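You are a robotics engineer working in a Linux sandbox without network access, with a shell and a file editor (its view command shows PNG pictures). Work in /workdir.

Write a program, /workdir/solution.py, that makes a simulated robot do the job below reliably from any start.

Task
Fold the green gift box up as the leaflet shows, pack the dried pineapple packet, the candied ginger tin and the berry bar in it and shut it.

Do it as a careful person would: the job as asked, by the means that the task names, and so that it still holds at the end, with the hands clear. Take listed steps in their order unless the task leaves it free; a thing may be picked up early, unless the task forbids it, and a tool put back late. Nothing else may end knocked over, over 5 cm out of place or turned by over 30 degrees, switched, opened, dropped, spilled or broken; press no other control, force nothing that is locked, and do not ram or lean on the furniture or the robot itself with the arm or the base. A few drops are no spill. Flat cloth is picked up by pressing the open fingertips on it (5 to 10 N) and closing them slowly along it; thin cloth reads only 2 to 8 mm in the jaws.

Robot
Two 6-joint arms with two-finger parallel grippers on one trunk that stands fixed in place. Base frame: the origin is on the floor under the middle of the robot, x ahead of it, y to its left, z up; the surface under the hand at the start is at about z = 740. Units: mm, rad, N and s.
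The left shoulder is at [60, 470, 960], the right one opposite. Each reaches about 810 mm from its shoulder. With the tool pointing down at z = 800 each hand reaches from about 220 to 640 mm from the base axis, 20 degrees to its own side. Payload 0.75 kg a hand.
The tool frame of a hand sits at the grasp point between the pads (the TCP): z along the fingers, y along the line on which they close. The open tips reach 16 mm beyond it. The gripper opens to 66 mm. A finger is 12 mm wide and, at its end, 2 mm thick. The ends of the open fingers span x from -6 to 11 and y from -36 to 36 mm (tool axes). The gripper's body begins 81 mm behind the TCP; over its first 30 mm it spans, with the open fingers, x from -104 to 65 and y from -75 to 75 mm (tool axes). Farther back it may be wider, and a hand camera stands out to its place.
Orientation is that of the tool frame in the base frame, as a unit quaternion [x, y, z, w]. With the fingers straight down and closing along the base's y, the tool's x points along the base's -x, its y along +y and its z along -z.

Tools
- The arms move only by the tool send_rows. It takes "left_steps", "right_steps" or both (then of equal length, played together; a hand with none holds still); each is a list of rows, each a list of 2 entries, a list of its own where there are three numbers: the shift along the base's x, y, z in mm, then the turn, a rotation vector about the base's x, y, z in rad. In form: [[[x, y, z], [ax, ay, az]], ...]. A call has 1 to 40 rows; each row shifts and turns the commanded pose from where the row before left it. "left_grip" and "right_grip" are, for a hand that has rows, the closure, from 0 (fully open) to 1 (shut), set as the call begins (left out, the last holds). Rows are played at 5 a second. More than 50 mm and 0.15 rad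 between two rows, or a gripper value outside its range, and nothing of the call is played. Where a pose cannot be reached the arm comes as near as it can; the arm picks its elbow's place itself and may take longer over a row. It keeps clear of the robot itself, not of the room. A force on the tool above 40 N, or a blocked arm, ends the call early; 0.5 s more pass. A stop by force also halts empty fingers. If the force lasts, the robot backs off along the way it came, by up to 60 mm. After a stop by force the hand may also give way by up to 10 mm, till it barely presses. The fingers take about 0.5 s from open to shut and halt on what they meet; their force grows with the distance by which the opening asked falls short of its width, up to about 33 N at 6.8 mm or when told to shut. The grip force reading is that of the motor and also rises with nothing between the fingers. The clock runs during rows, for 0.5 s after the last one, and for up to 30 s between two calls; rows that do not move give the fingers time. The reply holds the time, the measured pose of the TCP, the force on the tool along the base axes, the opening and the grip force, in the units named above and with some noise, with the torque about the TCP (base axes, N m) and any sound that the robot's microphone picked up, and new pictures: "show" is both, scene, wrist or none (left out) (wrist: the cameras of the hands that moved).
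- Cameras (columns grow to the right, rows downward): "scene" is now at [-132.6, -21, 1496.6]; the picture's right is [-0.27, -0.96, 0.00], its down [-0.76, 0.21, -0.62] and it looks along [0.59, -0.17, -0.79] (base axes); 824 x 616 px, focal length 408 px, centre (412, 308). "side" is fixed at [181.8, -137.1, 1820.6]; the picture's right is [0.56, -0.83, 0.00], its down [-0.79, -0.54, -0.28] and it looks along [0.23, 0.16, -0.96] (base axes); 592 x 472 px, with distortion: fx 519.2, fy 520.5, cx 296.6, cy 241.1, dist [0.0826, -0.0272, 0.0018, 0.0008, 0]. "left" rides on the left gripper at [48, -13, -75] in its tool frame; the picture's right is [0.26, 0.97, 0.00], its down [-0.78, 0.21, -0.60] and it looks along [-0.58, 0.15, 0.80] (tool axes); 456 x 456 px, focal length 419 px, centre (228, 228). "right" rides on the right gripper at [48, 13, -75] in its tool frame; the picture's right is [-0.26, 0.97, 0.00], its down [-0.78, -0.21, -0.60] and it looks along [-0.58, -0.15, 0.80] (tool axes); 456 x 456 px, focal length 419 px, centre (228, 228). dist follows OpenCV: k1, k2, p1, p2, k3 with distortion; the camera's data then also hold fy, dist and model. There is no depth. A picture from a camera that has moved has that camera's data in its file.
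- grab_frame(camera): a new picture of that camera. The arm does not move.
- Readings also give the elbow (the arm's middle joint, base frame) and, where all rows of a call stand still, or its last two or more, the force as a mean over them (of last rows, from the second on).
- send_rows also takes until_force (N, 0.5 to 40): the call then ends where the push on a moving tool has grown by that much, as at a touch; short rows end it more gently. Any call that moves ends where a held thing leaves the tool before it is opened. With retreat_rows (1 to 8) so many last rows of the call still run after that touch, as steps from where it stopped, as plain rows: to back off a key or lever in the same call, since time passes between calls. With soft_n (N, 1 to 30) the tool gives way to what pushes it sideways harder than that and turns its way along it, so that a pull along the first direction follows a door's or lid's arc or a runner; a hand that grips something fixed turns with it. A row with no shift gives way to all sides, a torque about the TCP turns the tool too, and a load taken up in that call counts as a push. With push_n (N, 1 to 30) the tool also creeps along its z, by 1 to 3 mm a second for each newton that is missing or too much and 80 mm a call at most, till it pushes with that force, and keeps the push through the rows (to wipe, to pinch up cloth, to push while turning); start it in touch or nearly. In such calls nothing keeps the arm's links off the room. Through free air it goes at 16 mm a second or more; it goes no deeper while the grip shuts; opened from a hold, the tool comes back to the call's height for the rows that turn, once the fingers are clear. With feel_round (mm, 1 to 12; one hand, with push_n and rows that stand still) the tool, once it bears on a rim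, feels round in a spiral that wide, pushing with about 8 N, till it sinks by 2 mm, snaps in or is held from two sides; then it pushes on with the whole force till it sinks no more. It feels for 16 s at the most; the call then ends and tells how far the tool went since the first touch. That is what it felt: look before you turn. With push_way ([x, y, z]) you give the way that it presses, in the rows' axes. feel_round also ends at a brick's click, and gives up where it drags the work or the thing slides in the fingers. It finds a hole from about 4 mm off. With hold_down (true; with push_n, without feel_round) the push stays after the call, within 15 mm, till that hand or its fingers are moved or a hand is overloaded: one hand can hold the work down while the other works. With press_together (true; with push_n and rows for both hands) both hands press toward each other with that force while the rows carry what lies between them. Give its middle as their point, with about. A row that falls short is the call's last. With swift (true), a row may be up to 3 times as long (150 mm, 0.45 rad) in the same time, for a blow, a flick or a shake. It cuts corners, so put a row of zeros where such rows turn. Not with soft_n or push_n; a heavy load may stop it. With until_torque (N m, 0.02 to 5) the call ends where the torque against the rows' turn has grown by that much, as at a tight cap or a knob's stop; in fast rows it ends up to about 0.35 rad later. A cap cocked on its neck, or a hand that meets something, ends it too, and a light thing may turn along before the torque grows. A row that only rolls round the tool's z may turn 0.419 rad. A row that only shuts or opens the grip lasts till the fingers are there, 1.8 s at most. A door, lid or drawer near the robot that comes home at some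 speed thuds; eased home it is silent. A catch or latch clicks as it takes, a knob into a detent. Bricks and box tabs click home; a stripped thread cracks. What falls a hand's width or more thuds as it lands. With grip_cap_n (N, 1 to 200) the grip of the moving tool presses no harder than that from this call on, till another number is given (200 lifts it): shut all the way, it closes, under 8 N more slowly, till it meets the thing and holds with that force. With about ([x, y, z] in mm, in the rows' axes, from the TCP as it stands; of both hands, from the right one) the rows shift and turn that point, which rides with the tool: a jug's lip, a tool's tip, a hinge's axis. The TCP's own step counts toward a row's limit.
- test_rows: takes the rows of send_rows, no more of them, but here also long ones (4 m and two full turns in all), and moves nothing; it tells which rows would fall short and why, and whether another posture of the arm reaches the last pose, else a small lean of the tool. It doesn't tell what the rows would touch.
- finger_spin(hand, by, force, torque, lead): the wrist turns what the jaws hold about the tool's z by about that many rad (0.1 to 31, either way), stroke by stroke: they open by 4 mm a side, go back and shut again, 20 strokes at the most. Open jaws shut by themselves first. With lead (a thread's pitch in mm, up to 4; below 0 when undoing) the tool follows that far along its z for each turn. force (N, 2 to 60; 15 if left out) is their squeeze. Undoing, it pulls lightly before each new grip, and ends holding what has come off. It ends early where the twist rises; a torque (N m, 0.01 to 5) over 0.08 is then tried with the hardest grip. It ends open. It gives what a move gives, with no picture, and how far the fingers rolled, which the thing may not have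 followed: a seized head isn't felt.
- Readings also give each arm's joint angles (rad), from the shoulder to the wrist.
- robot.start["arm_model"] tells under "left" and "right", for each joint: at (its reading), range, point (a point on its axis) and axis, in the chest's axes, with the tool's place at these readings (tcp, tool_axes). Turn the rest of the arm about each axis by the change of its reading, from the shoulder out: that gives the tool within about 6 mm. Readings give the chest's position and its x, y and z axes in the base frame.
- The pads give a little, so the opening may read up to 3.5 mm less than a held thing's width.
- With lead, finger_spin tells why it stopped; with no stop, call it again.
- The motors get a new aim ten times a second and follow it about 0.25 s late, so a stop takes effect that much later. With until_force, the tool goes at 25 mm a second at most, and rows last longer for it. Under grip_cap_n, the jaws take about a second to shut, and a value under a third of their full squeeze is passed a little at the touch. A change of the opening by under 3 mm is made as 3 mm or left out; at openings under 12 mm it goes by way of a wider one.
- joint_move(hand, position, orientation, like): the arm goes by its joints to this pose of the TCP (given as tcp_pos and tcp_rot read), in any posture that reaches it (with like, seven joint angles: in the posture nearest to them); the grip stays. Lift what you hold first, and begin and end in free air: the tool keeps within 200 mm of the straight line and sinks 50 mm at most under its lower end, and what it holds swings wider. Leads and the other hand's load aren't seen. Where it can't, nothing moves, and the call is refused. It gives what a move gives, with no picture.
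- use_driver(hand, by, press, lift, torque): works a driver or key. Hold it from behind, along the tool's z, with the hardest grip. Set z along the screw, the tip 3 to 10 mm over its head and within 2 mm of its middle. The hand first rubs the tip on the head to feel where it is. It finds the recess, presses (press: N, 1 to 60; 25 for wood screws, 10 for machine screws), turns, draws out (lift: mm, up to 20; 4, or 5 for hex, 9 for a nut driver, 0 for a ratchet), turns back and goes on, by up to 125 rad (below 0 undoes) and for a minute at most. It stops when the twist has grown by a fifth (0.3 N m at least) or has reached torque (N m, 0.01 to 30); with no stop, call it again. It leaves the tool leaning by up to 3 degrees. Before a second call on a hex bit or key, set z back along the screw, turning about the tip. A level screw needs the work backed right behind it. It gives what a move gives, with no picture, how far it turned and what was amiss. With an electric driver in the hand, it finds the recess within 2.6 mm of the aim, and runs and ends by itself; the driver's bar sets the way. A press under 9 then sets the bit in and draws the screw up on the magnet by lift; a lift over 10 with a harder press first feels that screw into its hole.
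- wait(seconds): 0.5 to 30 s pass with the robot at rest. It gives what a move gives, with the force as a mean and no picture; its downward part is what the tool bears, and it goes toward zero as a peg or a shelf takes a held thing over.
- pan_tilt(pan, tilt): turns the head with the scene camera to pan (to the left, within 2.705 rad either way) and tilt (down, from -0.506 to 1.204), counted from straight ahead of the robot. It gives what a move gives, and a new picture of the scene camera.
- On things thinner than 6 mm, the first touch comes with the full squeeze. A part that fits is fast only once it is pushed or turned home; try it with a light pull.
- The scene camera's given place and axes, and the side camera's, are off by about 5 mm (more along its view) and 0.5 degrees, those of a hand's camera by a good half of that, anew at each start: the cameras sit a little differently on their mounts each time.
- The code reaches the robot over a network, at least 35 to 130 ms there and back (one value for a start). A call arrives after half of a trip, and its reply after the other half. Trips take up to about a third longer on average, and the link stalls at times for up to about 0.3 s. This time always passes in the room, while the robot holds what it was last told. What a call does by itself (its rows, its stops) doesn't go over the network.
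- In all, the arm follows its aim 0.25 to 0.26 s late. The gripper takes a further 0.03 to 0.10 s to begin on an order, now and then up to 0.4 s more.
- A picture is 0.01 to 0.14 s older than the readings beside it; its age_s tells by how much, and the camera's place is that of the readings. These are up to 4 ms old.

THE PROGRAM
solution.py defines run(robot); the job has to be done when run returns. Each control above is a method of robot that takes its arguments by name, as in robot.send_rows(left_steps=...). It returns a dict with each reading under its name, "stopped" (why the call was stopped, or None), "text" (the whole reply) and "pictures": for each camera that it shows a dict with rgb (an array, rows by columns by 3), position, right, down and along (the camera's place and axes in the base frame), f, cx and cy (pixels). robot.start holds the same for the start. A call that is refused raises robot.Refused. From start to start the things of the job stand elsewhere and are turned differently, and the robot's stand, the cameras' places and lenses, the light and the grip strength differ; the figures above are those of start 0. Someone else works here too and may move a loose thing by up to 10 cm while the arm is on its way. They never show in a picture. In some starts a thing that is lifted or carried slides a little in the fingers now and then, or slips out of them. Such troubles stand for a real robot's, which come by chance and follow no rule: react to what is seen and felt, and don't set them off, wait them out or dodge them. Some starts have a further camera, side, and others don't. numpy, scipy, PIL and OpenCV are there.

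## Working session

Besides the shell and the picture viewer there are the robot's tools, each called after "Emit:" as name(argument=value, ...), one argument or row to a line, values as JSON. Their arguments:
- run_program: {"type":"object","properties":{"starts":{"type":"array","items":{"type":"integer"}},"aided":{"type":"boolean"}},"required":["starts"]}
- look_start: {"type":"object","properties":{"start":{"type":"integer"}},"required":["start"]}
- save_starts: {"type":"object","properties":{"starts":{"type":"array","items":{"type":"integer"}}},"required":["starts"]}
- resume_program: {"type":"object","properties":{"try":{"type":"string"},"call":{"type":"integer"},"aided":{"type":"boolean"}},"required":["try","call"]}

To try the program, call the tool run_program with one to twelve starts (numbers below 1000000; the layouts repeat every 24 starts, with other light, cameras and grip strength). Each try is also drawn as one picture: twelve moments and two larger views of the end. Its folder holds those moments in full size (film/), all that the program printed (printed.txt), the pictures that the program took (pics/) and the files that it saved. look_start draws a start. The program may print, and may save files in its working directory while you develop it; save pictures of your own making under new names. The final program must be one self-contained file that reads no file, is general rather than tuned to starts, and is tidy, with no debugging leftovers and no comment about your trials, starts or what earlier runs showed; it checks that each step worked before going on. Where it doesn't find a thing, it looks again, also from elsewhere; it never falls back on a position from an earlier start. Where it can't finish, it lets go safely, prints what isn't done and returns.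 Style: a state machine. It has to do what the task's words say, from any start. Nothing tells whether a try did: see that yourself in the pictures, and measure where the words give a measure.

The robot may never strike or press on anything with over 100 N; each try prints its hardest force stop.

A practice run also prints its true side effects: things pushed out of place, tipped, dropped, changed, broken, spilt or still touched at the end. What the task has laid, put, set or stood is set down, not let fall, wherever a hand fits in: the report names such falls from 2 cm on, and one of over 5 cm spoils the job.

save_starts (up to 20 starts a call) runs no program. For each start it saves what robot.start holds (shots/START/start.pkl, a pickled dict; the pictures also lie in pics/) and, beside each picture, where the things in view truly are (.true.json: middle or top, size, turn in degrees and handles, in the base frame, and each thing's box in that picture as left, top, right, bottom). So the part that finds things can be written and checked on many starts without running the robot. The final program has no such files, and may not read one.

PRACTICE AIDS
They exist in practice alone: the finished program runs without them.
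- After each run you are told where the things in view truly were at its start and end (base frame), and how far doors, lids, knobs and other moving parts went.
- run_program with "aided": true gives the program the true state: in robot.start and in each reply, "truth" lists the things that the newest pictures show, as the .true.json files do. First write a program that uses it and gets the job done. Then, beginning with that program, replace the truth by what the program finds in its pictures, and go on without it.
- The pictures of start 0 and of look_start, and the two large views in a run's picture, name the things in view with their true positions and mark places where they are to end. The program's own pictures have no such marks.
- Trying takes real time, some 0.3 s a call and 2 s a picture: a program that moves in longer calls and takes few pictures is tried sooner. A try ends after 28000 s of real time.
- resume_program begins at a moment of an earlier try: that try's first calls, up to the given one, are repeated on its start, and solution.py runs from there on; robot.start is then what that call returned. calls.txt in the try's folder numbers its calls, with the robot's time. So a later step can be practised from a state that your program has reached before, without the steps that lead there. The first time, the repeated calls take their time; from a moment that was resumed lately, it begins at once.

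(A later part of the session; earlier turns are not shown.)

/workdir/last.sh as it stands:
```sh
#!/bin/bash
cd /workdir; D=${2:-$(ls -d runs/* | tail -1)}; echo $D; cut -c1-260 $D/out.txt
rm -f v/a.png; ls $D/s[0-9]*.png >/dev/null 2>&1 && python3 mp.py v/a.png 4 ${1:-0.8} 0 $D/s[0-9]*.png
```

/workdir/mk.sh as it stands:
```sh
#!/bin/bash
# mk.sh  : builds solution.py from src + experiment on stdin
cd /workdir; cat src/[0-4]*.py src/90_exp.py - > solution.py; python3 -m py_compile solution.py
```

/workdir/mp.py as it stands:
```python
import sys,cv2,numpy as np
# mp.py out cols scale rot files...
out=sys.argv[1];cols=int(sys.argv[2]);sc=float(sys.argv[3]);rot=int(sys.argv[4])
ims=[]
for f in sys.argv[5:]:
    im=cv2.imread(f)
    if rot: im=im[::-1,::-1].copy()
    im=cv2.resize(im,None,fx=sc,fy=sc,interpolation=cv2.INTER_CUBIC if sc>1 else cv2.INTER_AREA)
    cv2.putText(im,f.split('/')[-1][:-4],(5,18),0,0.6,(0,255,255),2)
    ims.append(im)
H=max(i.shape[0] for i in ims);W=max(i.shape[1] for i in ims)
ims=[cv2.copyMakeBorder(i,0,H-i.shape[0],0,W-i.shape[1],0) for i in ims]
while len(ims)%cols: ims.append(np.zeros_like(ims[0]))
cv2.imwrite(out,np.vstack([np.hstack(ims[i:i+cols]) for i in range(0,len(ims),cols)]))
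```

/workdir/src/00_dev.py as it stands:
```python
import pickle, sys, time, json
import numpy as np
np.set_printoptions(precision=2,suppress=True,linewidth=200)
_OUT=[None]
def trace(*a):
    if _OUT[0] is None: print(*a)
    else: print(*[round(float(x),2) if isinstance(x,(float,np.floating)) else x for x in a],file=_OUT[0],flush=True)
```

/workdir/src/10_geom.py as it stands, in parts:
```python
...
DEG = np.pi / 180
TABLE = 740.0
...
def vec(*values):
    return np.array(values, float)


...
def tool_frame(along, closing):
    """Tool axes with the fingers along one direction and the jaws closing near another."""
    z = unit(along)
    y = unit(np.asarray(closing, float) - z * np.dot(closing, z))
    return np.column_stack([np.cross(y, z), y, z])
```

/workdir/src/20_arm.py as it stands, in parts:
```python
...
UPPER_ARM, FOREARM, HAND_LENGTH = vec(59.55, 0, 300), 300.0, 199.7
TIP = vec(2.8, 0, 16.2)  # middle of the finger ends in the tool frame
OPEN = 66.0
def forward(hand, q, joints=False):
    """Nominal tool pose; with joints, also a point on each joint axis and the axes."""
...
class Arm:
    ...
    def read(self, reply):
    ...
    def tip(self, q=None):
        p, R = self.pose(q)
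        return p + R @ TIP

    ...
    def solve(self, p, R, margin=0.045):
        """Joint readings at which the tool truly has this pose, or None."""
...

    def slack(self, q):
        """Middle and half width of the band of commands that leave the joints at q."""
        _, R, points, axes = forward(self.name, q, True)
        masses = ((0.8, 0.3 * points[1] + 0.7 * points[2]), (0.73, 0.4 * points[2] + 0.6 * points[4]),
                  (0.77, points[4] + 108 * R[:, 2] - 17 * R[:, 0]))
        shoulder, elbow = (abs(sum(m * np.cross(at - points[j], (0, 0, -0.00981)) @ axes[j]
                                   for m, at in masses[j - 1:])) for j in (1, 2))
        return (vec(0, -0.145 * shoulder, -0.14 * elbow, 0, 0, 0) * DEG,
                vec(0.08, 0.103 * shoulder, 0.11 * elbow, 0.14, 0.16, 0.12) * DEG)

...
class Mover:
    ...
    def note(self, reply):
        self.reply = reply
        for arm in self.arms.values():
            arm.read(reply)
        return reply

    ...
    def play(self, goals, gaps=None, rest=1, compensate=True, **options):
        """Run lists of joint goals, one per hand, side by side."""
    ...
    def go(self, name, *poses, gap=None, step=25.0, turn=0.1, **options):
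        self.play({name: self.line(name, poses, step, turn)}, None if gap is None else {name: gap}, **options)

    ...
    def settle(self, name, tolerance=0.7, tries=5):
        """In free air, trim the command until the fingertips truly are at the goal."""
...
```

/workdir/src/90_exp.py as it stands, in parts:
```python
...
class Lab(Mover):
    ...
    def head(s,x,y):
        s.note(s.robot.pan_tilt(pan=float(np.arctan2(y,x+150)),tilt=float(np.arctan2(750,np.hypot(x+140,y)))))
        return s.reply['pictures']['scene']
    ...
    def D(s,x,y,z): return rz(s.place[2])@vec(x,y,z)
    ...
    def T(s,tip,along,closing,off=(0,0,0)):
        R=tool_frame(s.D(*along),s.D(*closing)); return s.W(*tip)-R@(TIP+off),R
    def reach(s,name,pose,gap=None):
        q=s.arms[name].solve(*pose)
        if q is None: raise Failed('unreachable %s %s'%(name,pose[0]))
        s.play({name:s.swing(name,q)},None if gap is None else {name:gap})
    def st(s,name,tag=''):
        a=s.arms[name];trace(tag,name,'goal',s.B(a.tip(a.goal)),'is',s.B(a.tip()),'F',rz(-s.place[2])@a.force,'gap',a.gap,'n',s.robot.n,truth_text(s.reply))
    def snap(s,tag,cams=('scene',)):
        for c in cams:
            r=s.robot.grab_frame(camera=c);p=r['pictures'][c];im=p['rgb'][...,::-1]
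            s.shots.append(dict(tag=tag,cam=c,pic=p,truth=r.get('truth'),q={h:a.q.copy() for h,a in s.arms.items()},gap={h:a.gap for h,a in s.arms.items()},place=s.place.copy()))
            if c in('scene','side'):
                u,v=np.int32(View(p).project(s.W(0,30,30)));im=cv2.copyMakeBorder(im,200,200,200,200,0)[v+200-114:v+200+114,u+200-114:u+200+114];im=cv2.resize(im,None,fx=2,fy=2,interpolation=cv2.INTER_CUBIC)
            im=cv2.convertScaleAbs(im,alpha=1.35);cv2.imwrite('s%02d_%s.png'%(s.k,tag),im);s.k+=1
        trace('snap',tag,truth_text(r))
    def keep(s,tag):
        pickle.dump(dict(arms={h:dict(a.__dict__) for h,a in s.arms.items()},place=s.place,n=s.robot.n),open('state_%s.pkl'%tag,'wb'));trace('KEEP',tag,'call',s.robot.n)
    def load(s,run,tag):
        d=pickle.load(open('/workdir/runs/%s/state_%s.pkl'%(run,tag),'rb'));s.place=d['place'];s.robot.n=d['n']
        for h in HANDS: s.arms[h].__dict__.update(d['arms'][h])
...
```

```bash
cd /workdir; D=$(ls -d runs/* | tail -1); cut -c1-900 $D/out.txt
```

```text
{'stopped': None, 'text': "right hand would fall short: row 5, 6, 7 (row 5: the arm would meet the robot's body; short by 30.0 mm and 0.0 rad; no clear posture reaches the last pose from here)", 'right hand would fall short': "row 5, 6, 7 (row 5: the arm would meet the robot's body; short by 30.0 mm and 0.0 rad; no clear posture reaches the last pose from here)", 'truth': [{'name': 'green gift box', 'centre': [368.0, 4.0, 741.0], 'size': [171.0, 102.0, 2.0], 'yaw': -112.0, 'tilt': 0, 'foot_top_z': [740.0, 742.0]}, {'name': 'dried pineapple packet', 'centre': [271.0, 241.0, 753.0], 'size': [36.0, 74.0, 26.0], 'yaw': 171.0, 'tilt': 0, 'foot_top_z': [740.0, 766.0]}, {'name': 'green gift box inside', 'top': [371.0, 3.0, 742.0], 'size': [132.0, 76.0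], 'yaw': -112.0}, {'name': 'candied ginger tin', 'centre': [461.0, 250.0, 753.0], 'size': [44.0, 44.0, 26.0], 'yaw': 5.0, 'tilt': 0, 'foot_top_z'
down 0 760 right hand would fall short: row 3 (row 3: the arm would meet the robot's body; short by 163.0 mm and 0.0 rad; no clear posture reaches the last pose from here)
down 0 850 right hand would fall short: row 3 (row 3: the arm would meet the robot's body; short by 115.0 mm and 0.0 rad; no clear posture reaches the last pose from here)
down -100 760 right hand would fall short: row 3 (row 3: the arm would meet the robot's body; short by 166.0 mm and 0.0 rad; no clear posture reaches the last pose from here)
down -100 850 right hand would fall short: row 3 (row 3: the arm would meet the robot's body; short by 117.0 mm and 0.0 rad; no clear posture reaches the last pose from here)
down -200 760 right hand would fall short: row 3 (row 3: the arm would meet the robot's body; short by 166.0 mm and 0.0 rad; no clear posture reaches the last pose from here)
down -200 850 right hand would fall short: row 3 (row 3: the arm would meet the robot's body; short by 117.0 mm and 0.0 rad; no clear posture reaches the last pose from here)
down90 0 760 right hand would fall short: row 3 (row 3: the arm would meet the robot's body; short by 184.0 mm and 0.0 rad; no clear posture reaches the last pose from here)
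down90 0 850 right hand would fall short: row 3 (row 3: the arm would meet the robot's body; short by 144.0 mm and 0.0 rad; no clear posture reaches the last pose from here)
down90 -100 760 right hand would fall short: row 3 (row 3: the arm would meet the robot's body; short by 183.0 mm and 0.0 rad; no clear posture reaches the last pose from here)
down90 -100 850 right hand would fall short: row 3 (row 3: the arm would meet the robot's body; short by 141.0 mm and 0.0 rad; no clear posture reaches the last pose from here)
down90 -200 760 right hand would fall short: row 3 (row 3: the arm would meet the robot's body; short by 183.0 mm and 0.0 rad; no clear posture reaches the last pose from here)
down90 -200 850 right hand would fall short: row 3 (row 3: the arm would meet the robot's body; short by 143.0 mm and 0.0 rad; no clear posture reaches the last pose from here)
tilt 0 760 right hand would fall short: row 3 (row 3: the arm would meet the robot's body; short by 211.0 mm and 0.0 rad; no clear posture reaches the last pose from here)
tilt 0 850 right hand would fall short: row 3 (row 3: the arm would meet the robot's body; short by 105.0 mm and 0.0 rad; no clear posture reaches the last pose from here)
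tilt -100 760 right hand would fall short: row 3 (row 3: the arm would meet the robot's body; short by 211.0 mm and 0.0 rad; no clear posture reaches the last pose from here)
tilt -100 850 right hand would fall short: row 3 (row 3: the arm would meet the robot's body; short by 108.0 mm and 0.0 rad; no clear posture reaches the last pose from here)
tilt -200 760 right hand would fall short: row 3 (row 3: the arm would meet the robot's body; short by 211.0 mm and 0.0 rad; no clear posture reaches the last pose from here)
tilt -200 850 right hand would fall short: row 3 (row 3: the arm would meet the robot's body; short by 108.0 mm and 0.0 rad; no clear posture reaches the last pose from here)
tilt90 0 760 right hand would fall short: row 3 (row 3: the arm would meet the robot's body; short by 230.0 mm and 0.0 rad; no clear posture reaches the last pose from here)
tilt90 0 850 right hand would fall short: row 3 (row 3: the arm would meet the robot's body; short by 163.0 mm and 0.0 rad; no clear posture reaches the last pose from here)
tilt90 -100 760 right hand would fall short: row 3 (row 3: the arm would meet the robot's body; short by 230.0 mm and 0.0 rad; no clear posture reaches the last pose from here)
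tilt90 -100 850 right hand would fall short: row 3 (row 3: the arm would meet the robot's body; short by 161.0 mm and 0.0 rad; no clear posture reaches the last pose from here)
tilt90 -200 760 right hand would fall short: row 3 (row 3: the arm would meet the robot's body; short by 229.0 mm and 0.0 rad; no clear posture reaches the last pose from here)
tilt90 -200 850 right hand would fall short: row 3 (row 3: the arm would meet the robot's body; short by 162.0 mm and 0.0 rad; no clear posture reaches the last pose from here)
```

```bash
cd /workdir; ./mk.sh <<'E'
def exp(s):
    s.load('007_start12','cal')
    L,R='left','right'
    s.head(380,-30)
    a=s.arms[R];log=[]
    def rec():
        log.append(dict(cmd=a.command.copy(),q=a.q.copy(),F=a.force.copy(),T=np.array(s.reply['right_torque']),tip=a.tip()))
    for al,cl in (((0,0,-1),(0,1,0)),((0.6,0,-0.8),(0,1,0)),((0,0.6,-0.8),(1,0,0))):
        Rt=tool_frame(al,cl)
        def P(x,y,z): return vec(380+x,-290+y,TABLE+z)-Rt@TIP,Rt
        s.reach(R,P(0,0,60),gap=0); s.go(R,P(0,0,15),rest=4); rec()
        for x,y,z in ((0,0,0),(0,0,-4),(0,0,-8),(0,0,-12),(8,0,-12),(-8,0,-12),(0,8,-12),(0,-8,-12),(0,0,-16),(0,0,-6)):
            s.go(R,P(x,y,z),step=5,rest=4); rec(); trace((x,y,z),a.tip()-vec(380,-290,TABLE),a.force,(a.command-a.q)/DEG)
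        s.go(R,P(0,0,60))
    pickle.dump(log,open('log.pkl','wb'))
    # flap
    al=(0.45,0,-0.9)
    s.reach(L,s.T((-30,0,40),al,(0,1,0)),gap=0); s.settle(L)
    s.go(L,s.T((-30,0,0),al,(0,1,0)),step=10); s.st(L,'hold')
    ar=(-0.7,0,-0.7)
    cl=(1,0,0)
    for c in (cl,(-1,0,0)):
        trace(c,s.arms[R].solve(*s.T((200,25,30),ar,c)))
    c=cl if abs(s.arms[R].solve(*s.T((200,25,30),ar,cl))[5])<1.57 else (-1,0,0)
    s.reach(R,s.T((200,25,30),ar,c),gap=0); s.settle(R); s.st(R,'above')
    s.go(R,s.T((200,25,-1),ar,c),step=8); s.st(R,'down')
    for x in (196,193,190,187,184):
        s.go(R,s.T((x,25,-1),ar,c),step=2); s.st(R,'in')
    s.snap('a',('side',))
    for z in (1,3,5,7,9,12):
        s.go(R,s.T((184,25,z),ar,c),step=2); s.st(R,'up')
    s.snap('b',('side','scene'))
E
```

```text
(no output)
```

Emit:
resume_program(
  try="007_start12",
  call=25,
  aided=true,
)

```text
start 12: the program ran to its end; ended at 103 s after 9 calls; force stops 1, the hardest at 42 N; side effects: none; picture: runs/012_start12/film.png
truly, at the start (base frame, mm): green gift box middle [368.0, 4.0, 741.0], turned -112.0 degrees; dried pineapple packet middle [271.0, 241.0, 753.0], turned 171.0 degrees; green gift box inside top [371.0, 3.0, 742.0], turned -112.0 degrees; candied ginger tin middle [461.0, 250.0, 753.0], turned 5.0 degrees; berry bar middle [565.0, 259.0, 750.0], turned 122.0 degrees; lamp post middle [531.0, 348.0, 835.0], turned -90.0 degrees; lamp post middle [531.0, 402.0, 835.0], turned -90.0 degrees; green gift box right outer wall middle [326.0, -99.0, 741.0], turned to -0.0 degrees (shut 90.0, open 0.0); kale marker middle [415.0, 375.0, 775.0], turned -90.0 degrees; basil marker middle [465.0, 375.0, 775.0], turned -90.0 degrees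; green gift box right wall top middle [316.0, -124.0, 741.0], turned to -0.0 degrees (shut 90.0, open 0.0); green gift box back wall middle [438.0, -24.0, 741.0], turned to -0.0 degrees (shut 90.0, open 0.0); green gift box right back ear middle [398.0, -121.0, 741.0], turned to 0.0 degrees (shut 90.0, open 0.0); green gift box front wall middle [297.0, 32.0, 741.0], turned to 0.0 degrees (shut 90.0, open 0.0); green gift box right front ear middle [259.0, -66.0, 741.0], turned to -0.0 degrees (shut 90.0, open 0.0); chard marker middle [365.0, 375.0, 775.0], turned -90.0 degrees
truly, at the end (base frame, mm): green gift box middle [368.0, 4.0, 741.0], turned -112.0 degrees; dried pineapple packet middle [271.0, 241.0, 753.0], turned 171.0 degrees; green gift box inside top [371.0, 3.0, 742.0], turned -112.0 degrees; candied ginger tin middle [461.0, 250.0, 753.0], turned 5.0 degrees; berry bar middle [565.0, 259.0, 750.0], turned 122.0 degrees; vent cap middle [420.0, -425.0, 750.0], turned -90.0 degrees; green gift box right inner wall middle [306.0, -149.0, 741.0], turned to -0.0 degrees (shut 90.0, open 0.0); green gift box right back ear middle [398.0, -121.0, 741.0], turned to 0.0 degrees (shut 90.0, open 0.0); green gift box right lid wing middle [474.0, -142.0, 741.0], turned to 0.0 degrees (shut 90.0, open 0.0); green gift box right wall top middle [316.0, -124.0, 741.0], turned to -0.0 degrees (shut 90.0, open 0.0); green gift box right outer wall middle [326.0, -99.0, 741.0], turned to -0.0 degrees (shut 90.0, open 0.0); green gift box right front ear middle [259.0, -66.0, 741.0], turned to -0.0 degrees (shut 90.0, open 0.0); level float middle [275.0, 415.0, 781.0], turned -90.0 degrees; chard marker middle [365.0, 375.0, 775.0], turned -90.0 degrees; filler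 cap middle [280.0, 340.0, 749.0], turned -90.0 degrees; green gift box lid middle [508.0, -52.0, 741.0], turned to -0.0 degrees (shut 90.0, open 0.0)
truly, parts that move: green gift box right outer wall turns from 90 (shut) to 0 (open) degrees: -0 at the start, -0 to -0 on the way, -0 at the end; green gift box right wall top turns from 90 (shut) to 0 (open) degrees: -0 at the start, -0 to -0 on the way, -0 at the end; green gift box back wall turns from 90 (shut) to 0 (open) degrees: -0 at the start, -0 to -0 on the way, -0 at the end; green gift box right back ear turns from 90 (shut) to 0 (open) degrees: 0 at the start, 0 to 0 on the way, 0 at the end; green gift box front wall turns from 90 (shut) to 0 (open) degrees: 0 at the start, 0 to 0 on the way, 0 at the end; green gift box right front ear turns from 90 (shut) to 0 (open) degrees: -0 at the start, -0 to -0 on the way, -0 at the end; green gift box right inner wall turns from 90 (shut) to 0 (open) degrees: -0 at the start, -0 to -0 on the way, -0 at the end; green gift box right lid wing turns from 90 (shut) to 0 (open) degrees: 0 at the start, 0 to 0 on the way, 0 at the end
```

```bash
cd /workdir; ./last.sh 1
```

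```text
runs/012_start12
(0, 0, 0) [ 0.19 -0.3  -0.65] [ 0.1 -0.9  2.1] [ 0.03 -0.41  0.06 -0.29 -0.24  0.59]
(0, 0, -4) [ 0.42 -0.4  -1.06] [-4.5 -3.6 15.7] [ 0.02  0.19 -0.01 -0.2  -0.68  0.52]
(0, 0, -8) [ 0.79 -0.54 -1.25] [-13.7  -7.2  30.6] [ 0.04  0.71 -0.3  -0.12 -1.53  0.46]
   TEXT stops so far: 1, the hardest at 42 N
   TEXT stopped in row 3 (right hand): the force on the tool passed its limit at 42 N (the readings are from after the stop); the commanded pose is now the measured one
Traceback (most recent call last):
  File "solution.py", line 626, in run
    try: exp(s)
         ~~~^^^
  File "solution.py", line 642, in exp
    s.go(R,P(x,y,z),step=5,rest=4); rec(); trace((x,y,z),a.tip()-vec(380,-290,TABLE),a.force,(a.command-a.q)/DEG)
    ~~~~^^^^^^^^^^^^^^^^^^^^^^^^^^
  File "solution.py", line 289, in go
    self.play({name: self.line(name, poses, step, turn)}, None if gap is None else {name: gap}, **options)
    ~~~~~~~~~^^^^^^^^^^^^^^^^^^^^^^^^^^^^^^^^^^^^^^^^^^^^^^^^^^^^^^^^^^^^^^^^^^^^^^^^^^^^^^^^^^^^^^^^^^^^^
  File "solution.py", line 265, in play
    self.send(commands, gaps, rest, **options)
    ~~~~~~~~~^^^^^^^^^^^^^^^^^^^^^^^^^^^^^^^^^
  File "solution.py", line 286, in send
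    raise Failed(f"a move was stopped: {reply['stopped']}")
<run_path>.Failed: a move was stopped: stopped in row 3 (right hand): the force on the tool passed its limit at 42 N (the readings are from after the stop); the commanded pose is now the measured one
```

```bash
cd /workdir; ./mk.sh <<'E'
def exp(s):
    s.load('007_start12','cal')
    L,R='left','right'
    s.head(380,-30)
    a=s.arms[R];log=[]
    def rec():
        log.append(dict(cmd=a.command.copy(),q=a.q.copy(),F=a.force.copy(),T=np.array(s.reply['right_torque']),tip=a.tip()))
    for al,cl in (((0,0,-1),(0,1,0)),((0.6,0,-0.8),(0,1,0)),((0,0.6,-0.8),(1,0,0))):
        Rt=tool_frame(al,cl)
        def P(x,y,z): return vec(480+x,-260+y,TABLE+z)-Rt@TIP,Rt
        s.reach(R,P(0,0,60),gap=0); s.go(R,P(0,0,15),rest=4); rec()
        for x,y,z in ((0,0,0),(0,0,-2),(0,0,-4),(0,0,-6),(-2,6,-6),(2,-6,-6),(-4,-2,-6),(-6,-3,-9),(0,0,-3)):
            s.go(R,P(x,y,z),step=5,rest=4); rec(); trace((x,y,z),a.tip()-vec(480,-260,TABLE),a.force,(a.command-a.q)/DEG)
        s.go(R,P(0,0,60))
    pickle.dump(log,open('log.pkl','wb'))
    # flap
    al=(0.45,0,-0.9)
    s.reach(L,s.T((-30,0,40),al,(0,1,0)),gap=0); s.settle(L)
    s.go(L,s.T((-30,0,0),al,(0,1,0)),step=10); s.st(L,'hold')
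    ar=(-0.7,0,-0.7)
    cl=(1,0,0)
    for c in (cl,(-1,0,0)):
        trace(c,s.arms[R].solve(*s.T((200,25,30),ar,c)))
    c=cl if abs(s.arms[R].solve(*s.T((200,25,30),ar,cl))[5])<1.57 else (-1,0,0)
    s.reach(R,s.T((200,25,30),ar,c),gap=0); s.settle(R); s.st(R,'above')
    s.go(R,s.T((200,25,0),ar,c),step=8); s.st(R,'down')
    for x in (196,193,190,187,184):
        s.go(R,s.T((x,25,0),ar,c),step=2); s.st(R,'in')
    s.snap('a',('side',))
    for z in (2,4,6,8,10,13):
        s.go(R,s.T((184,25,z),ar,c),step=2); s.st(R,'up')
    s.snap('b',('side','scene'))
E
```

```text
(no output)
```

Emit:
resume_program(
  try="007_start12",
  call=25,
  aided=true,
)

```text
start 12: the program ran to its end; ended at 187 s after 53 calls; force stops 1, the hardest at 41 N; side effects: giftbox is still touched; picture: runs/013_start12/film.png
truly, at the start (base frame, mm): green gift box middle [368.0, 4.0, 741.0], turned -112.0 degrees; dried pineapple packet middle [271.0, 241.0, 753.0], turned 171.0 degrees; green gift box inside top [371.0, 3.0, 742.0], turned -112.0 degrees; candied ginger tin middle [461.0, 250.0, 753.0], turned 5.0 degrees; berry bar middle [565.0, 259.0, 750.0], turned 122.0 degrees; lamp post middle [531.0, 348.0, 835.0], turned -90.0 degrees; lamp post middle [531.0, 402.0, 835.0], turned -90.0 degrees; green gift box right outer wall middle [326.0, -99.0, 741.0], turned to -0.0 degrees (shut 90.0, open 0.0); kale marker middle [415.0, 375.0, 775.0], turned -90.0 degrees; basil marker middle [465.0, 375.0, 775.0], turned -90.0 degrees; green gift box right wall top middle [316.0, -124.0, 741.0], turned to -0.0 degrees (shut 90.0, open 0.0); green gift box back wall middle [438.0, -24.0, 741.0], turned to -0.0 degrees (shut 90.0, open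 0.0); green gift box right back ear middle [398.0, -121.0, 741.0], turned to 0.0 degrees (shut 90.0, open 0.0); green gift box front wall middle [297.0, 32.0, 741.0], turned to 0.0 degrees (shut 90.0, open 0.0); green gift box right front ear middle [259.0, -66.0, 741.0], turned to -0.0 degrees (shut 90.0, open 0.0); chard marker middle [365.0, 375.0, 775.0], turned -90.0 degrees
truly, at the end (base frame, mm): green gift box middle [370.0, 1.0, 741.0], turned -112.0 degrees; dried pineapple packet middle [271.0, 241.0, 753.0], turned 171.0 degrees; green gift box inside top [374.0, 0.0, 742.0], turned -112.0 degrees; candied ginger tin middle [461.0, 250.0, 753.0], turned 5.0 degrees; berry bar middle [565.0, 259.0, 750.0], turned 122.0 degrees; green gift box right inner wall middle [309.0, -152.0, 741.0], turned to -0.0 degrees (shut 90.0, open 0.0); green gift box right wall top middle [319.0, -127.0, 741.0], turned to -0.0 degrees (shut 90.0, open 0.0); green gift box left outer wall middle [411.0, 104.0, 741.0], turned to 0.0 degrees (shut 90.0, open 0.0); green gift box front wall middle [300.0, 29.0, 741.0], turned to 0.1 degrees (shut 90.0, open 0.0); green gift box back wall middle [441.0, -27.0, 741.0], turned to 0.0 degrees (shut 90.0, open 0.0); green gift box right outer wall middle [329.0, -102.0, 741.0], turned to 0.0 degrees (shut 90.0, open 0.0); green gift box left front ear middle [340.0, 127.0, 741.0], turned to 0.0 degrees (shut 90.0, open 0.0); green gift box left back ear middle [478.0, 72.0, 741.0], turned to 0.0 degrees (shut 90.0, open 0.0); green gift box left wall top middle [421.0, 130.0, 741.0], turned to -0.0 degrees (shut 90.0, open 0.0); green gift box right back ear middle [400.0, -124.0, 741.0], turned to 0.0 degrees (shut 90.0, open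 0.0); green gift box left inner wall middle [431.0, 154.0, 741.0], turned to -0.0 degrees (shut 90.0, open 0.0)
truly, parts that move: green gift box right outer wall turns from 90 (shut) to 0 (open) degrees: -0 at the start, -0 to -0 on the way, 0 at the end; green gift box right wall top turns from 90 (shut) to 0 (open) degrees: -0 at the start, -0 to -0 on the way, -0 at the end; green gift box back wall turns from 90 (shut) to 0 (open) degrees: -0 at the start, -0 to -0 on the way, 0 at the end; green gift box right back ear turns from 90 (shut) to 0 (open) degrees: 0 at the start, 0 to 0 on the way, 0 at the end; green gift box front wall turns from 90 (shut) to 0 (open) degrees: 0 at the start, 0 to 0.1 on the way, 0.1 at the end; green gift box right front ear turns from 90 (shut) to 0 (open) degrees: -0 at the start, -0 to -0 on the way, 0 at the end; green gift box right lid wing turns from 90 (shut) to 0 (open) degrees: 0 at the start, 0 to 0 on the way, -0 at the end; green gift box right inner wall turns from 90 (shut) to 0 (open) degrees: -0 at the start, -0 to -0 on the way, -0 at the end
```

```bash
cd /workdir; ./last.sh 1
```

```text
runs/013_start12
(0, 0, 0) [ 0.27 -0.31 -0.6 ] [0.5 0.3 1.7] [-0.08 -0.51  0.16 -0.01 -0.4   0.07]
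(0, 0, -2) [ 0.4  -0.37 -1.11] [-1.8 -0.5  7.8] [-0.04 -0.26  0.01 -0.09 -0.36  0.16]
(0, 0, -4) [ 0.49 -0.67 -1.21] [-4.3 -1.4 11.2] [ 0.   -0.01 -0.   -0.09 -0.58  0.2 ]
(0, 0, -6) [ 0.66 -0.67 -1.31] [-10.5  -5.4  15.1] [ 0.03  0.15 -0.47 -0.15 -1.    0.28]
(-2, 6, -6) [ 0.6  -0.6  -1.31] [-8.2 -6.5 13.8] [ 0.88  0.3  -0.76  0.05 -0.47  0.84]
(2, -6, -6) [ 1.1  -0.69 -1.04] [ 1.4  2.1 -0.8] [-0.81 -1.31  0.    0.1  -0.54 -0.4 ]
(-4, -2, -6) [ 1.25 -1.37 -0.8 ] [5.7 2.5 0.5] [ 0.18 -1.44  0.38  0.15 -0.16 -0.04]
(-6, -3, -9) [ 1.28 -1.43 -1.01] [ 2.1 -0.2 14.2] [ 0.21  0.24  0.84  0.07 -0.59 -0.07]
(0, 0, -3) [ 1.13 -1.4  -1.02] [-3.3 -2.7  4.2] [ 0.2  -0.12 -0.6   0.12 -0.12 -0.  ]
(0, 0, 0) [0.33 0.11 2.91] [-7.6 -2.9  7.9] [-0.01  0.23 -0.61 -0.92  0.35  0.84]
(0, 0, -2) [0.93 0.36 2.78] [-13.6  -5.4  16. ] [-0.04  0.47 -0.67 -0.71  0.24  0.79]
(0, 0, -4) [1.02 0.62 2.74] [-19.6  -7.9  23.8] [-0.13  0.75 -0.82 -0.57  0.06  0.62]
(0, 0, -6) [1.25 0.74 2.77] [-21.4  -9.3  26.2] [-0.16  1.07 -0.89 -1.    0.04  1.09]
(-2, 6, -6) [1.37 0.74 2.75] [-21.7 -12.1  27.3] [ 0.59  1.05 -0.86 -1.61 -0.31  1.95]
(2, -6, -6) [2.39 2.38 2.87] [-6.7 -1.4  8. ] [-1.02 -0.45  0.13 -1.96 -0.19  1.49]
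(-4, -2, -6) [1.93 2.13 3.01] [3.8 1.4 1.8] [ 0.19 -0.63  0.59 -0.89  0.55  1.21]
(-6, -3, -9) [1.79 2.1  3.13] [ 0.4 -0.5 13.9] [-0.17  0.84  0.65 -0.95 -0.37  0.91]
(0, 0, -3) [1.92 2.26 3.14] [-5.6 -2.9  5.2] [-0.16 -0.78 -0.52 -0.14 -0.09  0.17]
(0, 0, 0) [ 0.59 -0.44  2.34] [-4.5 -2.   6. ] [-0.02  0.04 -0.59  0.34 -0.27 -0.15]
(0, 0, -2) [ 0.66 -0.43  2.26] [-8.9 -3.8 10.9] [ 0.01  0.26 -0.55  0.53 -0.55 -0.43]
(0, 0, -4) [ 0.78 -0.48  2.2 ] [-10.9  -5.1  16.4] [ 0.09  0.5  -0.62  0.47 -0.76 -0.5 ]
(0, 0, -6) [ 0.89 -0.42  2.17] [-12.1  -6.7  19.4] [ 0.19  0.72 -0.71  0.28 -0.99 -0.26]
(-2, 6, -6) [ 1.19 -0.24  2.23] [-7.  -7.5 10.4] [ 1.09 -0.72 -0.1   0.77 -1.14 -0.55]
(2, -6, -6) [ 1.15 -0.21  1.87] [-11.6  -2.8  17. ] [-0.46  0.34 -0.24 -0.19 -1.21 -0.43]
(-4, -2, -6) [ 1.11 -0.19  1.96] [-0.7 -0.8  6.7] [ 0.08 -1.07  0.59  0.3  -0.75 -0.64]
(-6, -3, -9) [ 1.14 -0.26  1.86] [-0.4 -1.1 17.2] [-0.06  0.65  0.61 -0.2  -0.78 -0.22]
(0, 0, -3) [ 3.68 -0.09  3.89] [-1.8  0.2  0.1] [ 0.08 -0.92 -0.24  0.54 -0.05 -0.58]
hold left goal [-30.  -0.   0.] is [-29.88   1.89   4.37] F [-1.98 -4.38  7.7 ] gap 0.0 n 68 B=0 F=0 Lid=-0 box[369.0, 2.0, 741.0] yaw-112.0 tilt0 lBE=0 lFE=0 lI=-0 lO=0 lT=-0 rFE=0 rO=0 rW=-0
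(1, 0, 0) [0.61 0.38 2.52 2.4  0.58 1.78]
(-1, 0, 0) [ 0.59  0.39  2.51  2.36  0.58 -1.35]
above right goal [200.  25.  30.] is [200.05  24.44  29.95] F [ 0.93 -0.16 -0.1 ] gap 0.0 n 72 B=0 F=0 box[370.0, 2.0, 741.0] yaw-112.0 tilt0 lBE=0 lFE=0 lI=-0 lO=0 lT=-0 rBE=0 rI=-0 rO=0 rT=-0
down right goal [200.  25.   0.] is [202.92  23.25  -0.05] F [10.9  -4.17 12.1 ] gap 0.0 n 73 B=0 F=0 box[370.0, 1.0, 741.0] yaw-112.0 tilt0 lBE=0 lFE=0 lI=-0 lO=0 lT=-0 rBE=0 rI=-0 rO=0 rT=-0
in right goal [196.  25.   0.] is [202.7   23.33  -0.1 ] F [16.81 -4.33 17.8 ] gap 0.0 n 74 B=0 F=0 box[370.0, 1.0, 741.0] yaw-112.0 tilt0 lBE=0 lFE=0 lI=-0 lO=0 lT=-0 rBE=0 rI=-0 rO=0 rT=-0
in right goal [193.  25.   0.] is [202.67  23.4   -0.2 ] F [25.23 -6.92 26.9 ] gap 0.0 n 75 B=0 F=0 box[370.0, 1.0, 741.0] yaw-112.0 tilt0 lBE=0 lFE=0 lI=-0 lO=0 lT=-0 rBE=0 rI=-0 rO=0 rT=-0
   TEXT stops so far: 1, the hardest at 41 N
   TEXT stopped in row 3 (right hand): the force on the tool passed its limit at 41 N (the readings are from after the stop); the commanded pose is now the measured one
Traceback (most recent call last):
  File "solution.py", line 626, in run
    try: exp(s)
         ~~~^^^
  File "solution.py", line 657, in exp
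    s.go(R,s.T((x,25,0),ar,c),step=2); s.st(R,'in')
    ~~~~^^^^^^^^^^^^^^^^^^^^^^^^^^^^^
  File "solution.py", line 289, in go
    self.play({name: self.line(name, poses, step, turn)}, None if gap is None else {name: gap}, **options)
    ~~~~~~~~~^^^^^^^^^^^^^^^^^^^^^^^^^^^^^^^^^^^^^^^^^^^^^^^^^^^^^^^^^^^^^^^^^^^^^^^^^^^^^^^^^^^^^^^^^^^^^
  File "solution.py", line 265, in play
    self.send(commands, gaps, rest, **options)
    ~~~~~~~~~^^^^^^^^^^^^^^^^^^^^^^^^^^^^^^^^^
  File "solution.py", line 286, in send
    raise Failed(f"a move was stopped: {reply['stopped']}")
<run_path>.Failed: a move was stopped: stopped in row 3 (right hand): the force on the tool passed its limit at 41 N (the readings are from after the stop); the commanded pose is now the measured one
```

```bash
cd /workdir; cat > an9.py <<'E'
exec(open('src/00_dev.py').read()+open('src/10_geom.py').read()+open('src/20_arm.py').read())
log=pickle.load(open('runs/013_start12/log.pkl','rb'))
TT=[];DD=[]
for e in log:
    p,R,pts,ax=forward('right',e['q'],True)
    tau=-(np.cross(ax,p-pts)/1000@e['F']+ax@e['T'])
    TT.append(tau);DD.append((e['cmd']-e['q'])/DEG)
    print(tau,DD[-1],e['T'])
TT=np.array(TT);DD=np.array(DD)
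for j in range(6):
    A=np.c_[DD[:,j],np.repeat(np.eye(3),10,0)]
    c=np.linalg.lstsq(A,TT[:,j],rcond=None)[0];print(j,c,'K',c[0]/DEG,'rms',np.std(A@c-TT[:,j]))
E
python3 an9.py
```

```text
[ 0.    0.24 -0.06  0.03 -0.18  0.  ] [ 0.1  -0.38  0.08 -0.07 -0.3   0.12] [-0.07  0.07  0.  ]
[-0.05  0.8   0.51  0.03  0.01  0.02] [-0.08 -0.51  0.16 -0.01 -0.4   0.07] [-0.08  0.08  0.02]
[-0.19  3.11  0.9  -0.01 -0.49  0.04] [-0.04 -0.26  0.01 -0.09 -0.36  0.16] [-0.08  0.12  0.04]
[-0.3   4.07  0.55 -0.07 -1.09  0.03] [ 0.   -0.01 -0.   -0.09 -0.58  0.2 ] [-0.09  0.2   0.03]
[ 0.16  4.48 -1.38  0.02 -2.46  0.01] [ 0.03  0.15 -0.47 -0.15 -1.    0.28] [-0.01  0.14  0.01]
[ 1.03  4.11 -1.13  0.36 -2.23  0.06] [ 0.88  0.3  -0.76  0.05 -0.47  0.84] [-0.06  0.22  0.06]
[-0.59 -0.    0.61 -0.16  0.36 -0.01] [-0.81 -1.31  0.    0.1  -0.54 -0.4 ] [-0.08  0.04 -0.01]
[ 0.11  1.41  2.51 -0.01  1.16 -0.02] [ 0.18 -1.44  0.38  0.15 -0.16 -0.04] [-0.01  0.09 -0.02]
[0.48 6.74 3.76 0.12 0.23 0.02] [ 0.21  0.24  0.84  0.07 -0.59 -0.07] [-0.04  0.23  0.02]
[ 0.49  1.15 -0.64  0.13 -0.77 -0.01] [ 0.2  -0.12 -0.6   0.12 -0.12 -0.  ] [ 0.04 -0.03 -0.01]
[-0.1   0.44 -0.13 -0.07  0.03 -0.05] [ 0.04 -0.02 -0.38 -1.55  0.38  1.48] [ 0.06  0.06 -0.02]
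[-0.37  1.78 -1.64 -0.2  -0.13  0.03] [-0.01  0.23 -0.61 -0.92  0.35  0.84] [-0.02  0.16  0.03]
[-0.5   3.99 -2.54 -0.38 -0.42 -0.  ] [-0.04  0.47 -0.67 -0.71  0.24  0.79] [-0.04  0.29 -0.03]
[-0.72  6.06 -3.52 -0.46 -0.72  0.07] [-0.13  0.75 -0.82 -0.57  0.06  0.62] [-0.13  0.39  0.  ]
[-0.47  6.66 -3.93 -0.55 -0.95  0.05] [-0.16  1.07 -0.89 -1.    0.04  1.09] [-0.15  0.39 -0.04]
[ 0.49  6.79 -4.43 -0.56 -1.57  0.16] [ 0.59  1.05 -0.86 -1.61 -0.31  1.95] [-0.18  0.35  0.07]
[-0.68  2.18 -0.91 -0.14 -0.15 -0.01] [-1.02 -0.45  0.13 -1.96 -0.19  1.49] [-0.12  0.08 -0.1 ]
[ 0.13  1.63  2.13  0.31 -0.31  0.03] [ 0.19 -0.63  0.59 -0.89  0.55  1.21] [0.04 0.   0.07]
[ 0.27  6.26  3.35  0.41 -1.3  -0.01] [-0.17  0.84  0.65 -0.95 -0.37  0.91] [ 0.03 -0.01  0.01]
[ 0.06  0.97 -1.51 -0.17 -0.27  0.06] [-0.16 -0.78 -0.52 -0.14 -0.09  0.17] [-0.11  0.04 -0.01]
[-0.51  0.36  0.02 -0.15 -0.32 -0.01] [-0.03 -0.27 -0.26  0.18 -0.36 -0.16] [0.05 0.05 0.02]
[-0.04  1.62 -0.72  0.15 -1.    0.  ] [-0.02  0.04 -0.59  0.34 -0.27 -0.15] [-0.02  0.05  0.04]
[-0.09  2.84 -1.56  0.32 -1.86 -0.01] [ 0.01  0.26 -0.55  0.53 -0.55 -0.43] [-0.04  0.04  0.02]
[ 0.08  4.74 -1.38  0.18 -2.52 -0.05] [ 0.09  0.5  -0.62  0.47 -0.76 -0.5 ] [0.   0.13 0.03]
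[ 0.51  5.76 -1.36  0.23 -2.78 -0.05] [ 0.19  0.72 -0.71  0.28 -0.99 -0.26] [-0.01  0.14  0.04]
[ 1.71  2.75 -1.28  0.57 -1.36 -0.01] [ 1.09 -0.72 -0.1   0.77 -1.14 -0.55] [0.04 0.19 0.13]
[-0.96  5.01 -1.32 -0.13 -2.92 -0.06] [-0.46  0.34 -0.24 -0.19 -1.21 -0.43] [ 0.11  0.07 -0.02]
[ 0.06  2.7   0.95 -0.29 -0.66  0.04] [ 0.08 -1.07  0.59  0.3  -0.75 -0.64] [0.07 0.11 0.14]
[ 0.31  7.45  3.25 -1.1  -1.25  0.03] [-0.06  0.65  0.61 -0.2  -0.78 -0.22] [0.11 0.05 0.08]
[-0.36 -0.26 -0.62  0.08 -0.24 -0.01] [ 0.08 -0.92 -0.24  0.54 -0.05 -0.58] [-0.02 -0.06 -0.06]
0 [ 1.11  0.04 -0.09 -0.04] K 63.687590674718045 rms 0.29832366916477837
1 [2.9  3.58 2.94 3.43] K 166.15198918420728 rms 1.3998769555474155
2 [ 3.42  0.69 -0.16  0.32] K 195.84094038851364 rms 0.7796757356950091
3 [ 0.3   0.04  0.13 -0.1 ] K 17.45136658761974 rms 0.3014792486142084
4 [ 1.79  0.26 -0.7  -0.26] K 102.47640670761652 rms 0.6896672754132087
5 [ 0.03  0.01  0.01 -0.  ] K 1.4969326957926157 rms 0.03910158763548839
```

```bash
cd /workdir; python3 - <<'E'
import re
p='src/20_arm.py';t=open(p).read()
t=t.replace('''TIP = vec(2.8''','''JOINT_STIFFNESS = vec(65, 300, 200, 17, 100, 10) * 1000  # N mm / rad
TIP = vec(2.8''')
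t=t.replace('''    def slack(self, q):''','''    def pushing(self, q, force):
        """Joint goal with which the fingertips, held at q, push with this force."""
        _, R, points, axes = forward(self.name, q, True)
        return q + np.cross(axes, points[4] + R @ (TIP + (0, 0, HAND_LENGTH)) - points) @ force / JOINT_STIFFNESS

    def slack(self, q):''')
open(p,'w').write(t)
p='src/90_exp.py';t=open(p).read()
t=t.replace('''    def st(s,name''','''    def push(s,name,pose,F,n=2,**k):
        a=s.arms[name];q=a.pushing(a.solve(*pose),s.D(*F));q0=a.goal
        s.play({name:[q0+(q-q0)*t for t in np.arange(1,n+1)/n]},**k)
    def st(s,name''')
open(p,'w').write(t)
E
./mk.sh <<'E'
def exp(s):
    s.load('007_start12','cal')
    L,R='left','right'
    s.head(380,-30)
    al=(0.45,0,-0.9)
    s.reach(L,s.T((-30,0,40),al,(0,1,0)),gap=0); s.go(L,s.T((-30,0,8),al,(0,1,0))); s.settle(L)
    s.push(L,s.T((-30,0,3.5),al,(0,1,0)),(0,0,0)); s.st(L,'touch')
    s.push(L,s.T((-30,0,3.5),al,(0,1,0)),(0,0,-10)); s.st(L,'hold')
    ar=(-0.7,0,-0.7)
    c=(-1,0,0)
    s.reach(R,s.T((193,25,30),ar,c),gap=0); s.go(R,s.T((193,25,4),ar,c)); s.settle(R); s.st(R,'above')
    s.push(R,s.T((193,25,.7),ar,c),(0,0,-2)); s.st(R,'down')
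    for x,F in ((193,(-3,0,-2)),(192,(-4,0,-2)),(191,(-4,0,-1)),(190,(-4,0,-1)),(190,(-5,0,0)),(190,(-5,0,1)),(190,(-5,0,2))):
        s.push(R,s.T((x,25,.7),ar,c),F); s.st(R,'in')
    s.snap('a',('side',))
    for z in (2,4,6,8,10,13,20):
        s.push(R,s.T((190-z*z/150,25,z),ar,c),(-5,0,2)); s.st(R,'up')
    s.snap('b',('side','scene'))
E
```

```text
(no output)
```

Emit:
resume_program(
  try="007_start12",
  call=25,
  aided=true,
)

```text
start 12: the program ran to its end; ended at 128 s after 30 calls; force stops 0; side effects: giftbox is still touched; picture: runs/014_start12/film.png
truly, at the start (base frame, mm): green gift box middle [368.0, 4.0, 741.0], turned -112.0 degrees; dried pineapple packet middle [271.0, 241.0, 753.0], turned 171.0 degrees; green gift box inside top [371.0, 3.0, 742.0], turned -112.0 degrees; candied ginger tin middle [461.0, 250.0, 753.0], turned 5.0 degrees; berry bar middle [565.0, 259.0, 750.0], turned 122.0 degrees; lamp post middle [531.0, 348.0, 835.0], turned -90.0 degrees; lamp post middle [531.0, 402.0, 835.0], turned -90.0 degrees; green gift box right outer wall middle [326.0, -99.0, 741.0], turned to -0.0 degrees (shut 90.0, open 0.0); kale marker middle [415.0, 375.0, 775.0], turned -90.0 degrees; basil marker middle [465.0, 375.0, 775.0], turned -90.0 degrees; green gift box right wall top middle [316.0, -124.0, 741.0], turned to -0.0 degrees (shut 90.0, open 0.0); green gift box back wall middle [438.0, -24.0, 741.0], turned to -0.0 degrees (shut 90.0, open 0.0); green gift box right back ear middle [398.0, -121.0, 741.0], turned to 0.0 degrees (shut 90.0, open 0.0); green gift box front wall middle [297.0, 32.0, 741.0], turned to 0.0 degrees (shut 90.0, open 0.0); green gift box right front ear middle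 [259.0, -66.0, 741.0], turned to -0.0 degrees (shut 90.0, open 0.0); chard marker middle [365.0, 375.0, 775.0], turned -90.0 degrees
truly, at the end (base frame, mm): green gift box middle [368.0, 4.0, 741.0], turned -112.0 degrees; dried pineapple packet middle [271.0, 241.0, 753.0], turned 171.0 degrees; green gift box inside top [371.0, 3.0, 742.0], turned -112.0 degrees; candied ginger tin middle [461.0, 250.0, 753.0], turned 5.0 degrees; berry bar middle [565.0, 259.0, 750.0], turned 122.0 degrees; green gift box right inner wall middle [307.0, -149.0, 741.0], turned to -0.0 degrees (shut 90.0, open 0.0); green gift box right wall top middle [317.0, -125.0, 741.0], turned to -0.0 degrees (shut 90.0, open 0.0); green gift box left outer wall middle [409.0, 107.0, 741.0], turned to 0.0 degrees (shut 90.0, open 0.0); green gift box back wall middle [438.0, -24.0, 741.0], turned to 0.0 degrees (shut 90.0, open 0.0); green gift box front wall middle [297.0, 32.0, 741.0], turned to 0.0 degrees (shut 90.0, open 0.0); green gift box right outer wall middle [327.0, -99.0, 741.0], turned to 0.0 degrees (shut 90.0, open 0.0); green gift box right back ear middle [398.0, -121.0, 741.0], turned to 0.0 degrees (shut 90.0, open 0.0); green gift box left front ear middle [337.0, 129.0, 741.0], turned to 0.0 degrees (shut 90.0, open 0.0); green gift box left wall top middle [419.0, 133.0, 741.0], turned to -0.0 degrees (shut 90.0, open 0.0); green gift box left inner wall middle [428.0, 157.0, 741.0], turned to -0.0 degrees (shut 90.0, open 0.0); green gift box right front ear middle [260.0, -66.0, 741.0], turned to 0.0 degrees (shut 90.0, open 0.0)
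truly, parts that move: green gift box right outer wall turns from 90 (shut) to 0 (open) degrees: -0 at the start, -0 to -0 on the way, 0 at the end; green gift box right wall top turns from 90 (shut) to 0 (open) degrees: -0 at the start, -0 to -0 on the way, -0 at the end; green gift box back wall turns from 90 (shut) to 0 (open) degrees: -0 at the start, -0 to -0 on the way, 0 at the end; green gift box right back ear turns from 90 (shut) to 0 (open) degrees: 0 at the start, 0 to 0 on the way, 0 at the end; green gift box front wall turns from 90 (shut) to 0 (open) degrees: 0 at the start, 0 to 0 on the way, 0 at the end; green gift box right front ear turns from 90 (shut) to 0 (open) degrees: -0 at the start, -0 to -0 on the way, 0 at the end; green gift box left outer wall turns from 90 (shut) to 0 (open) degrees: -0 at the start, -0 to -0 on the way, 0 at the end; green gift box left front ear turns from 90 (shut) to 0 (open) degrees: -0 at the start, -0 to -0 on the way, 0 at the end
```

```bash
cd /workdir; ./last.sh 1
```

```text
runs/014_start12
touch left goal [-29.96  -0.03   3.5 ] is [-29.39   0.82   4.2 ] F [-1.12 -3.06  3.4 ] gap 0.0 n 30 B=-0 F=0 Lid=0 box[368.0, 4.0, 741.0] yaw-112.0 tilt0 lBE=0 lFE=0 lI=-0 lO=0 lT=-0 rBE=0 rFE=0 rO=0
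hold left goal [-38.52  -8.57 -11.92] is [-29.45   0.86   3.78] F [ 3.37  4.95 15.6 ] gap 0.0 n 31 B=0 F=0 Lid=0 box[368.0, 4.0, 741.0] yaw-112.0 tilt0 lBE=0 lFE=0 lI=-0 lO=0 lT=-0 rBE=0 rFE=0 rO=0
above right goal [193.  25.   4.] is [193.04  24.45   3.88] F [ 0.09 -1.26 -1.7 ] gap 0.0 n 35 B=0 F=0 box[368.0, 4.0, 741.0] yaw-112.0 tilt0 lBE=0 lFE=0 lI=-0 lO=0 lT=-0 rBE=0 rI=-0 rO=0 rT=-0
down right goal [194.56  24.15  -0.98] is [193.76  24.31  -0.07] F [ 2.11 -1.19  3.4 ] gap 0.0 n 36 B=0 F=0 box[368.0, 4.0, 741.0] yaw-112.0 tilt0 lBE=0 lFE=0 lI=-0 lO=0 lT=-0 rBE=0 rI=-0 rO=0 rT=-0
in right goal [190.53  23.82   1.44] is [189.29  24.77   3.38] F [ 0.16 -0.91 -0.9 ] gap 0.0 n 37 B=0 F=0 box[368.0, 4.0, 741.0] yaw-112.0 tilt0 lBE=0 lFE=0 lI=-0 lO=0 lT=-0 rBE=0 rI=-0 rO=0 rT=-0
in right goal [188.2   23.67   2.25] is [187.89  24.94   4.14] F [ 0.74  0.3  -1.9 ] gap 0.0 n 38 B=0 F=0 box[368.0, 4.0, 741.0] yaw-112.0 tilt0 lBE=0 lFE=0 lI=-0 lO=0 lT=-0 rBE=0 rI=-0 rO=0 rT=-0
in right goal [186.4   24.07   3.13] is [186.12  24.54   4.13] F [ 1.15 -0.17 -2.7 ] gap 0.0 n 39 B=0 F=0 box[368.0, 4.0, 741.0] yaw-112.0 tilt0 lBE=0 lFE=0 lI=-0 lO=0 lT=-0 rBE=0 rI=-0 rO=0 rT=-0
in right goal [185.4   24.05   3.14] is [185.32  24.57   4.47] F [ 2.1  -0.65  1.6 ] gap 0.0 n 40 B=0 F=0 box[368.0, 4.0, 741.0] yaw-112.0 tilt0 lBE=0 lFE=0 lI=-0 lO=0 lT=-0 rBE=0 rI=-0 rO=0 rT=-0
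in right goal [183.27  24.31   4.85] is [181.93  24.81   7.39] F [-0.24 -0.21 -1.1 ] gap 0.0 n 41 B=0 F=0 box[368.0, 4.0, 741.0] yaw-112.0 tilt0 lBE=0 lFE=0 lI=-0 lO=0 lT=-0 rBE=0 rI=-0 rO=0 rT=-0
in right goal [182.49  24.72   5.73] is [180.82  25.61   8.07] F [ 0.74  0.3  -1.1 ] gap 0.0 n 42 B=0 F=0 box[368.0, 4.0, 741.0] yaw-112.0 tilt0 lBE=0 lFE=0 lI=-0 lO=0 lT=-0 rBE=0 rI=-0 rO=0 rT=-0
in right goal [181.71  25.12   6.61] is [180.56  25.71   8.37] F [ 0.6  0.9 -1.8] gap 0.0 n 43 B=0 F=0 box[368.0, 4.0, 741.0] yaw-112.0 tilt0 lBE=0 lFE=0 lI=-0 lO=0 lT=-0 rBE=0 rI=-0 rO=0 rT=-0
snap a B=0 F=0 box[368.0, 4.0, 741.0] yaw-112.0 tilt0 lBE=0 lFE=0 lI=-0 lO=0 lT=-0 rBE=0 rI=-0 rO=0 rT=-0
up right goal [181.7   25.15   7.92] is [180.57  24.02   8.78] F [-0.03 -0.45 -3.  ] gap 0.0 n 44 B=0 F=0 box[368.0, 4.0, 741.0] yaw-112.0 tilt0 lBE=0 lFE=0 lI=-0 lO=0 lT=-0 rBE=0 rI=-0 rO=0 rT=-0
up right goal [181.66  25.22   9.94] is [180.32  24.12  10.08] F [-0.17  0.15 -2.9 ] gap 0.0 n 45 B=0 F=0 box[368.0, 4.0, 741.0] yaw-112.0 tilt0 lBE=0 lFE=0 lI=-0 lO=0 lT=-0 rBE=0 rI=-0 rO=0 rT=-0
up right goal [181.49  25.11  11.96] is [179.67  24.37  12.71] F [-0.03  0.85 -2.1 ] gap 0.0 n 46 B=0 F=0 box[368.0, 4.0, 741.0] yaw-112.0 tilt0 lBE=0 lFE=0 lI=-0 lO=0 lT=-0 rBE=0 rI=-0 rO=0 rT=-0
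up right goal [181.31  25.1   13.98] is [179.2   24.18  14.65] F [-0.47  0.35 -3.1 ] gap 0.0 n 47 B=0 F=0 box[368.0, 4.0, 741.0] yaw-112.0 tilt0 lBE=0 lFE=0 lI=-0 lO=0 lT=-0 rBE=0 rI=-0 rO=0 rT=-0
up right goal [181.08  25.1   16.  ] is [178.71  25.14  17.06] F [-0.61  0.18 -2.6 ] gap 0.0 n 48 B=0 F=0 box[368.0, 4.0, 741.0] yaw-112.0 tilt0 lBE=0 lFE=0 lI=-0 lO=0 lT=-0 rBE=0 rI=-0 rO=0 rT=-0
up right goal [180.63  25.08  19.04] is [178.93  25.86  19.68] F [-1.84  0.54 -3.2 ] gap 0.0 n 49 B=0 F=0 box[368.0, 4.0, 741.0] yaw-112.0 tilt0 lBE=0 lFE=0 lI=-0 lO=0 lT=-0 rBE=0 rI=-0 rO=0 rT=-0
up right goal [179.01  25.08  26.19] is [177.95  26.22  26.99] F [-0.58  0.09 -2.5 ] gap 0.0 n 50 B=0 F=0 box[368.0, 4.0, 741.0] yaw-112.0 tilt0 lBE=0 lFE=0 lI=-0 lO=0 lT=-0 rBE=0 rI=-0 rO=0 rT=-0
snap b B=0 F=0 box[368.0, 4.0, 741.0] yaw-112.0 tilt0 lFE=0 lI=-0 lO=0 lT=-0 rBE=0 rFE=0 rI=-0 rO=0 rT=-0
```

```bash
cd /workdir; ./mk.sh <<'E'
def exp(s):
    s.load('007_start12','cal')
    L,R='left','right'
    s.head(380,-30)
    al=(0.45,0,-0.9)
    s.reach(L,s.T((-30,0,40),al,(0,1,0)),gap=0); s.go(L,s.T((-30,0,8),al,(0,1,0))); s.settle(L)
    s.push(L,s.T((-30,0,3.5),al,(0,1,0)),(0,0,0)); s.st(L,'touch')
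    s.push(L,s.T((-30,0,3.5),al,(0,1,0)),(1.5,1.5,-10)); s.st(L,'hold')
    s.keep('hold')
    ar=(-0.7,0,-0.7)
    c=(-1,0,0)
    s.reach(R,s.T((194,25,30),ar,c),gap=0); s.go(R,s.T((194,25,3),ar,c)); s.settle(R); s.st(R,'above')
    def rows(d,n,**k):
        s.note(s.robot.send_rows(right_steps=[[s.D(*d).tolist(),[0,0,0]]]*n,**k)); s.st(R,'rows')
    rows((0,0,0),6,push_n=2,push_way=[0,0,-1]); trace(s.reply['text'])
    for _ in range(5): rows((-.5,0,0),6,push_n=2,push_way=[0,0,-1])
    for _ in range(8): rows((-.1,0,.7),3)
    s.snap('b',('side','scene'))
E
```

```text
(no output)
```

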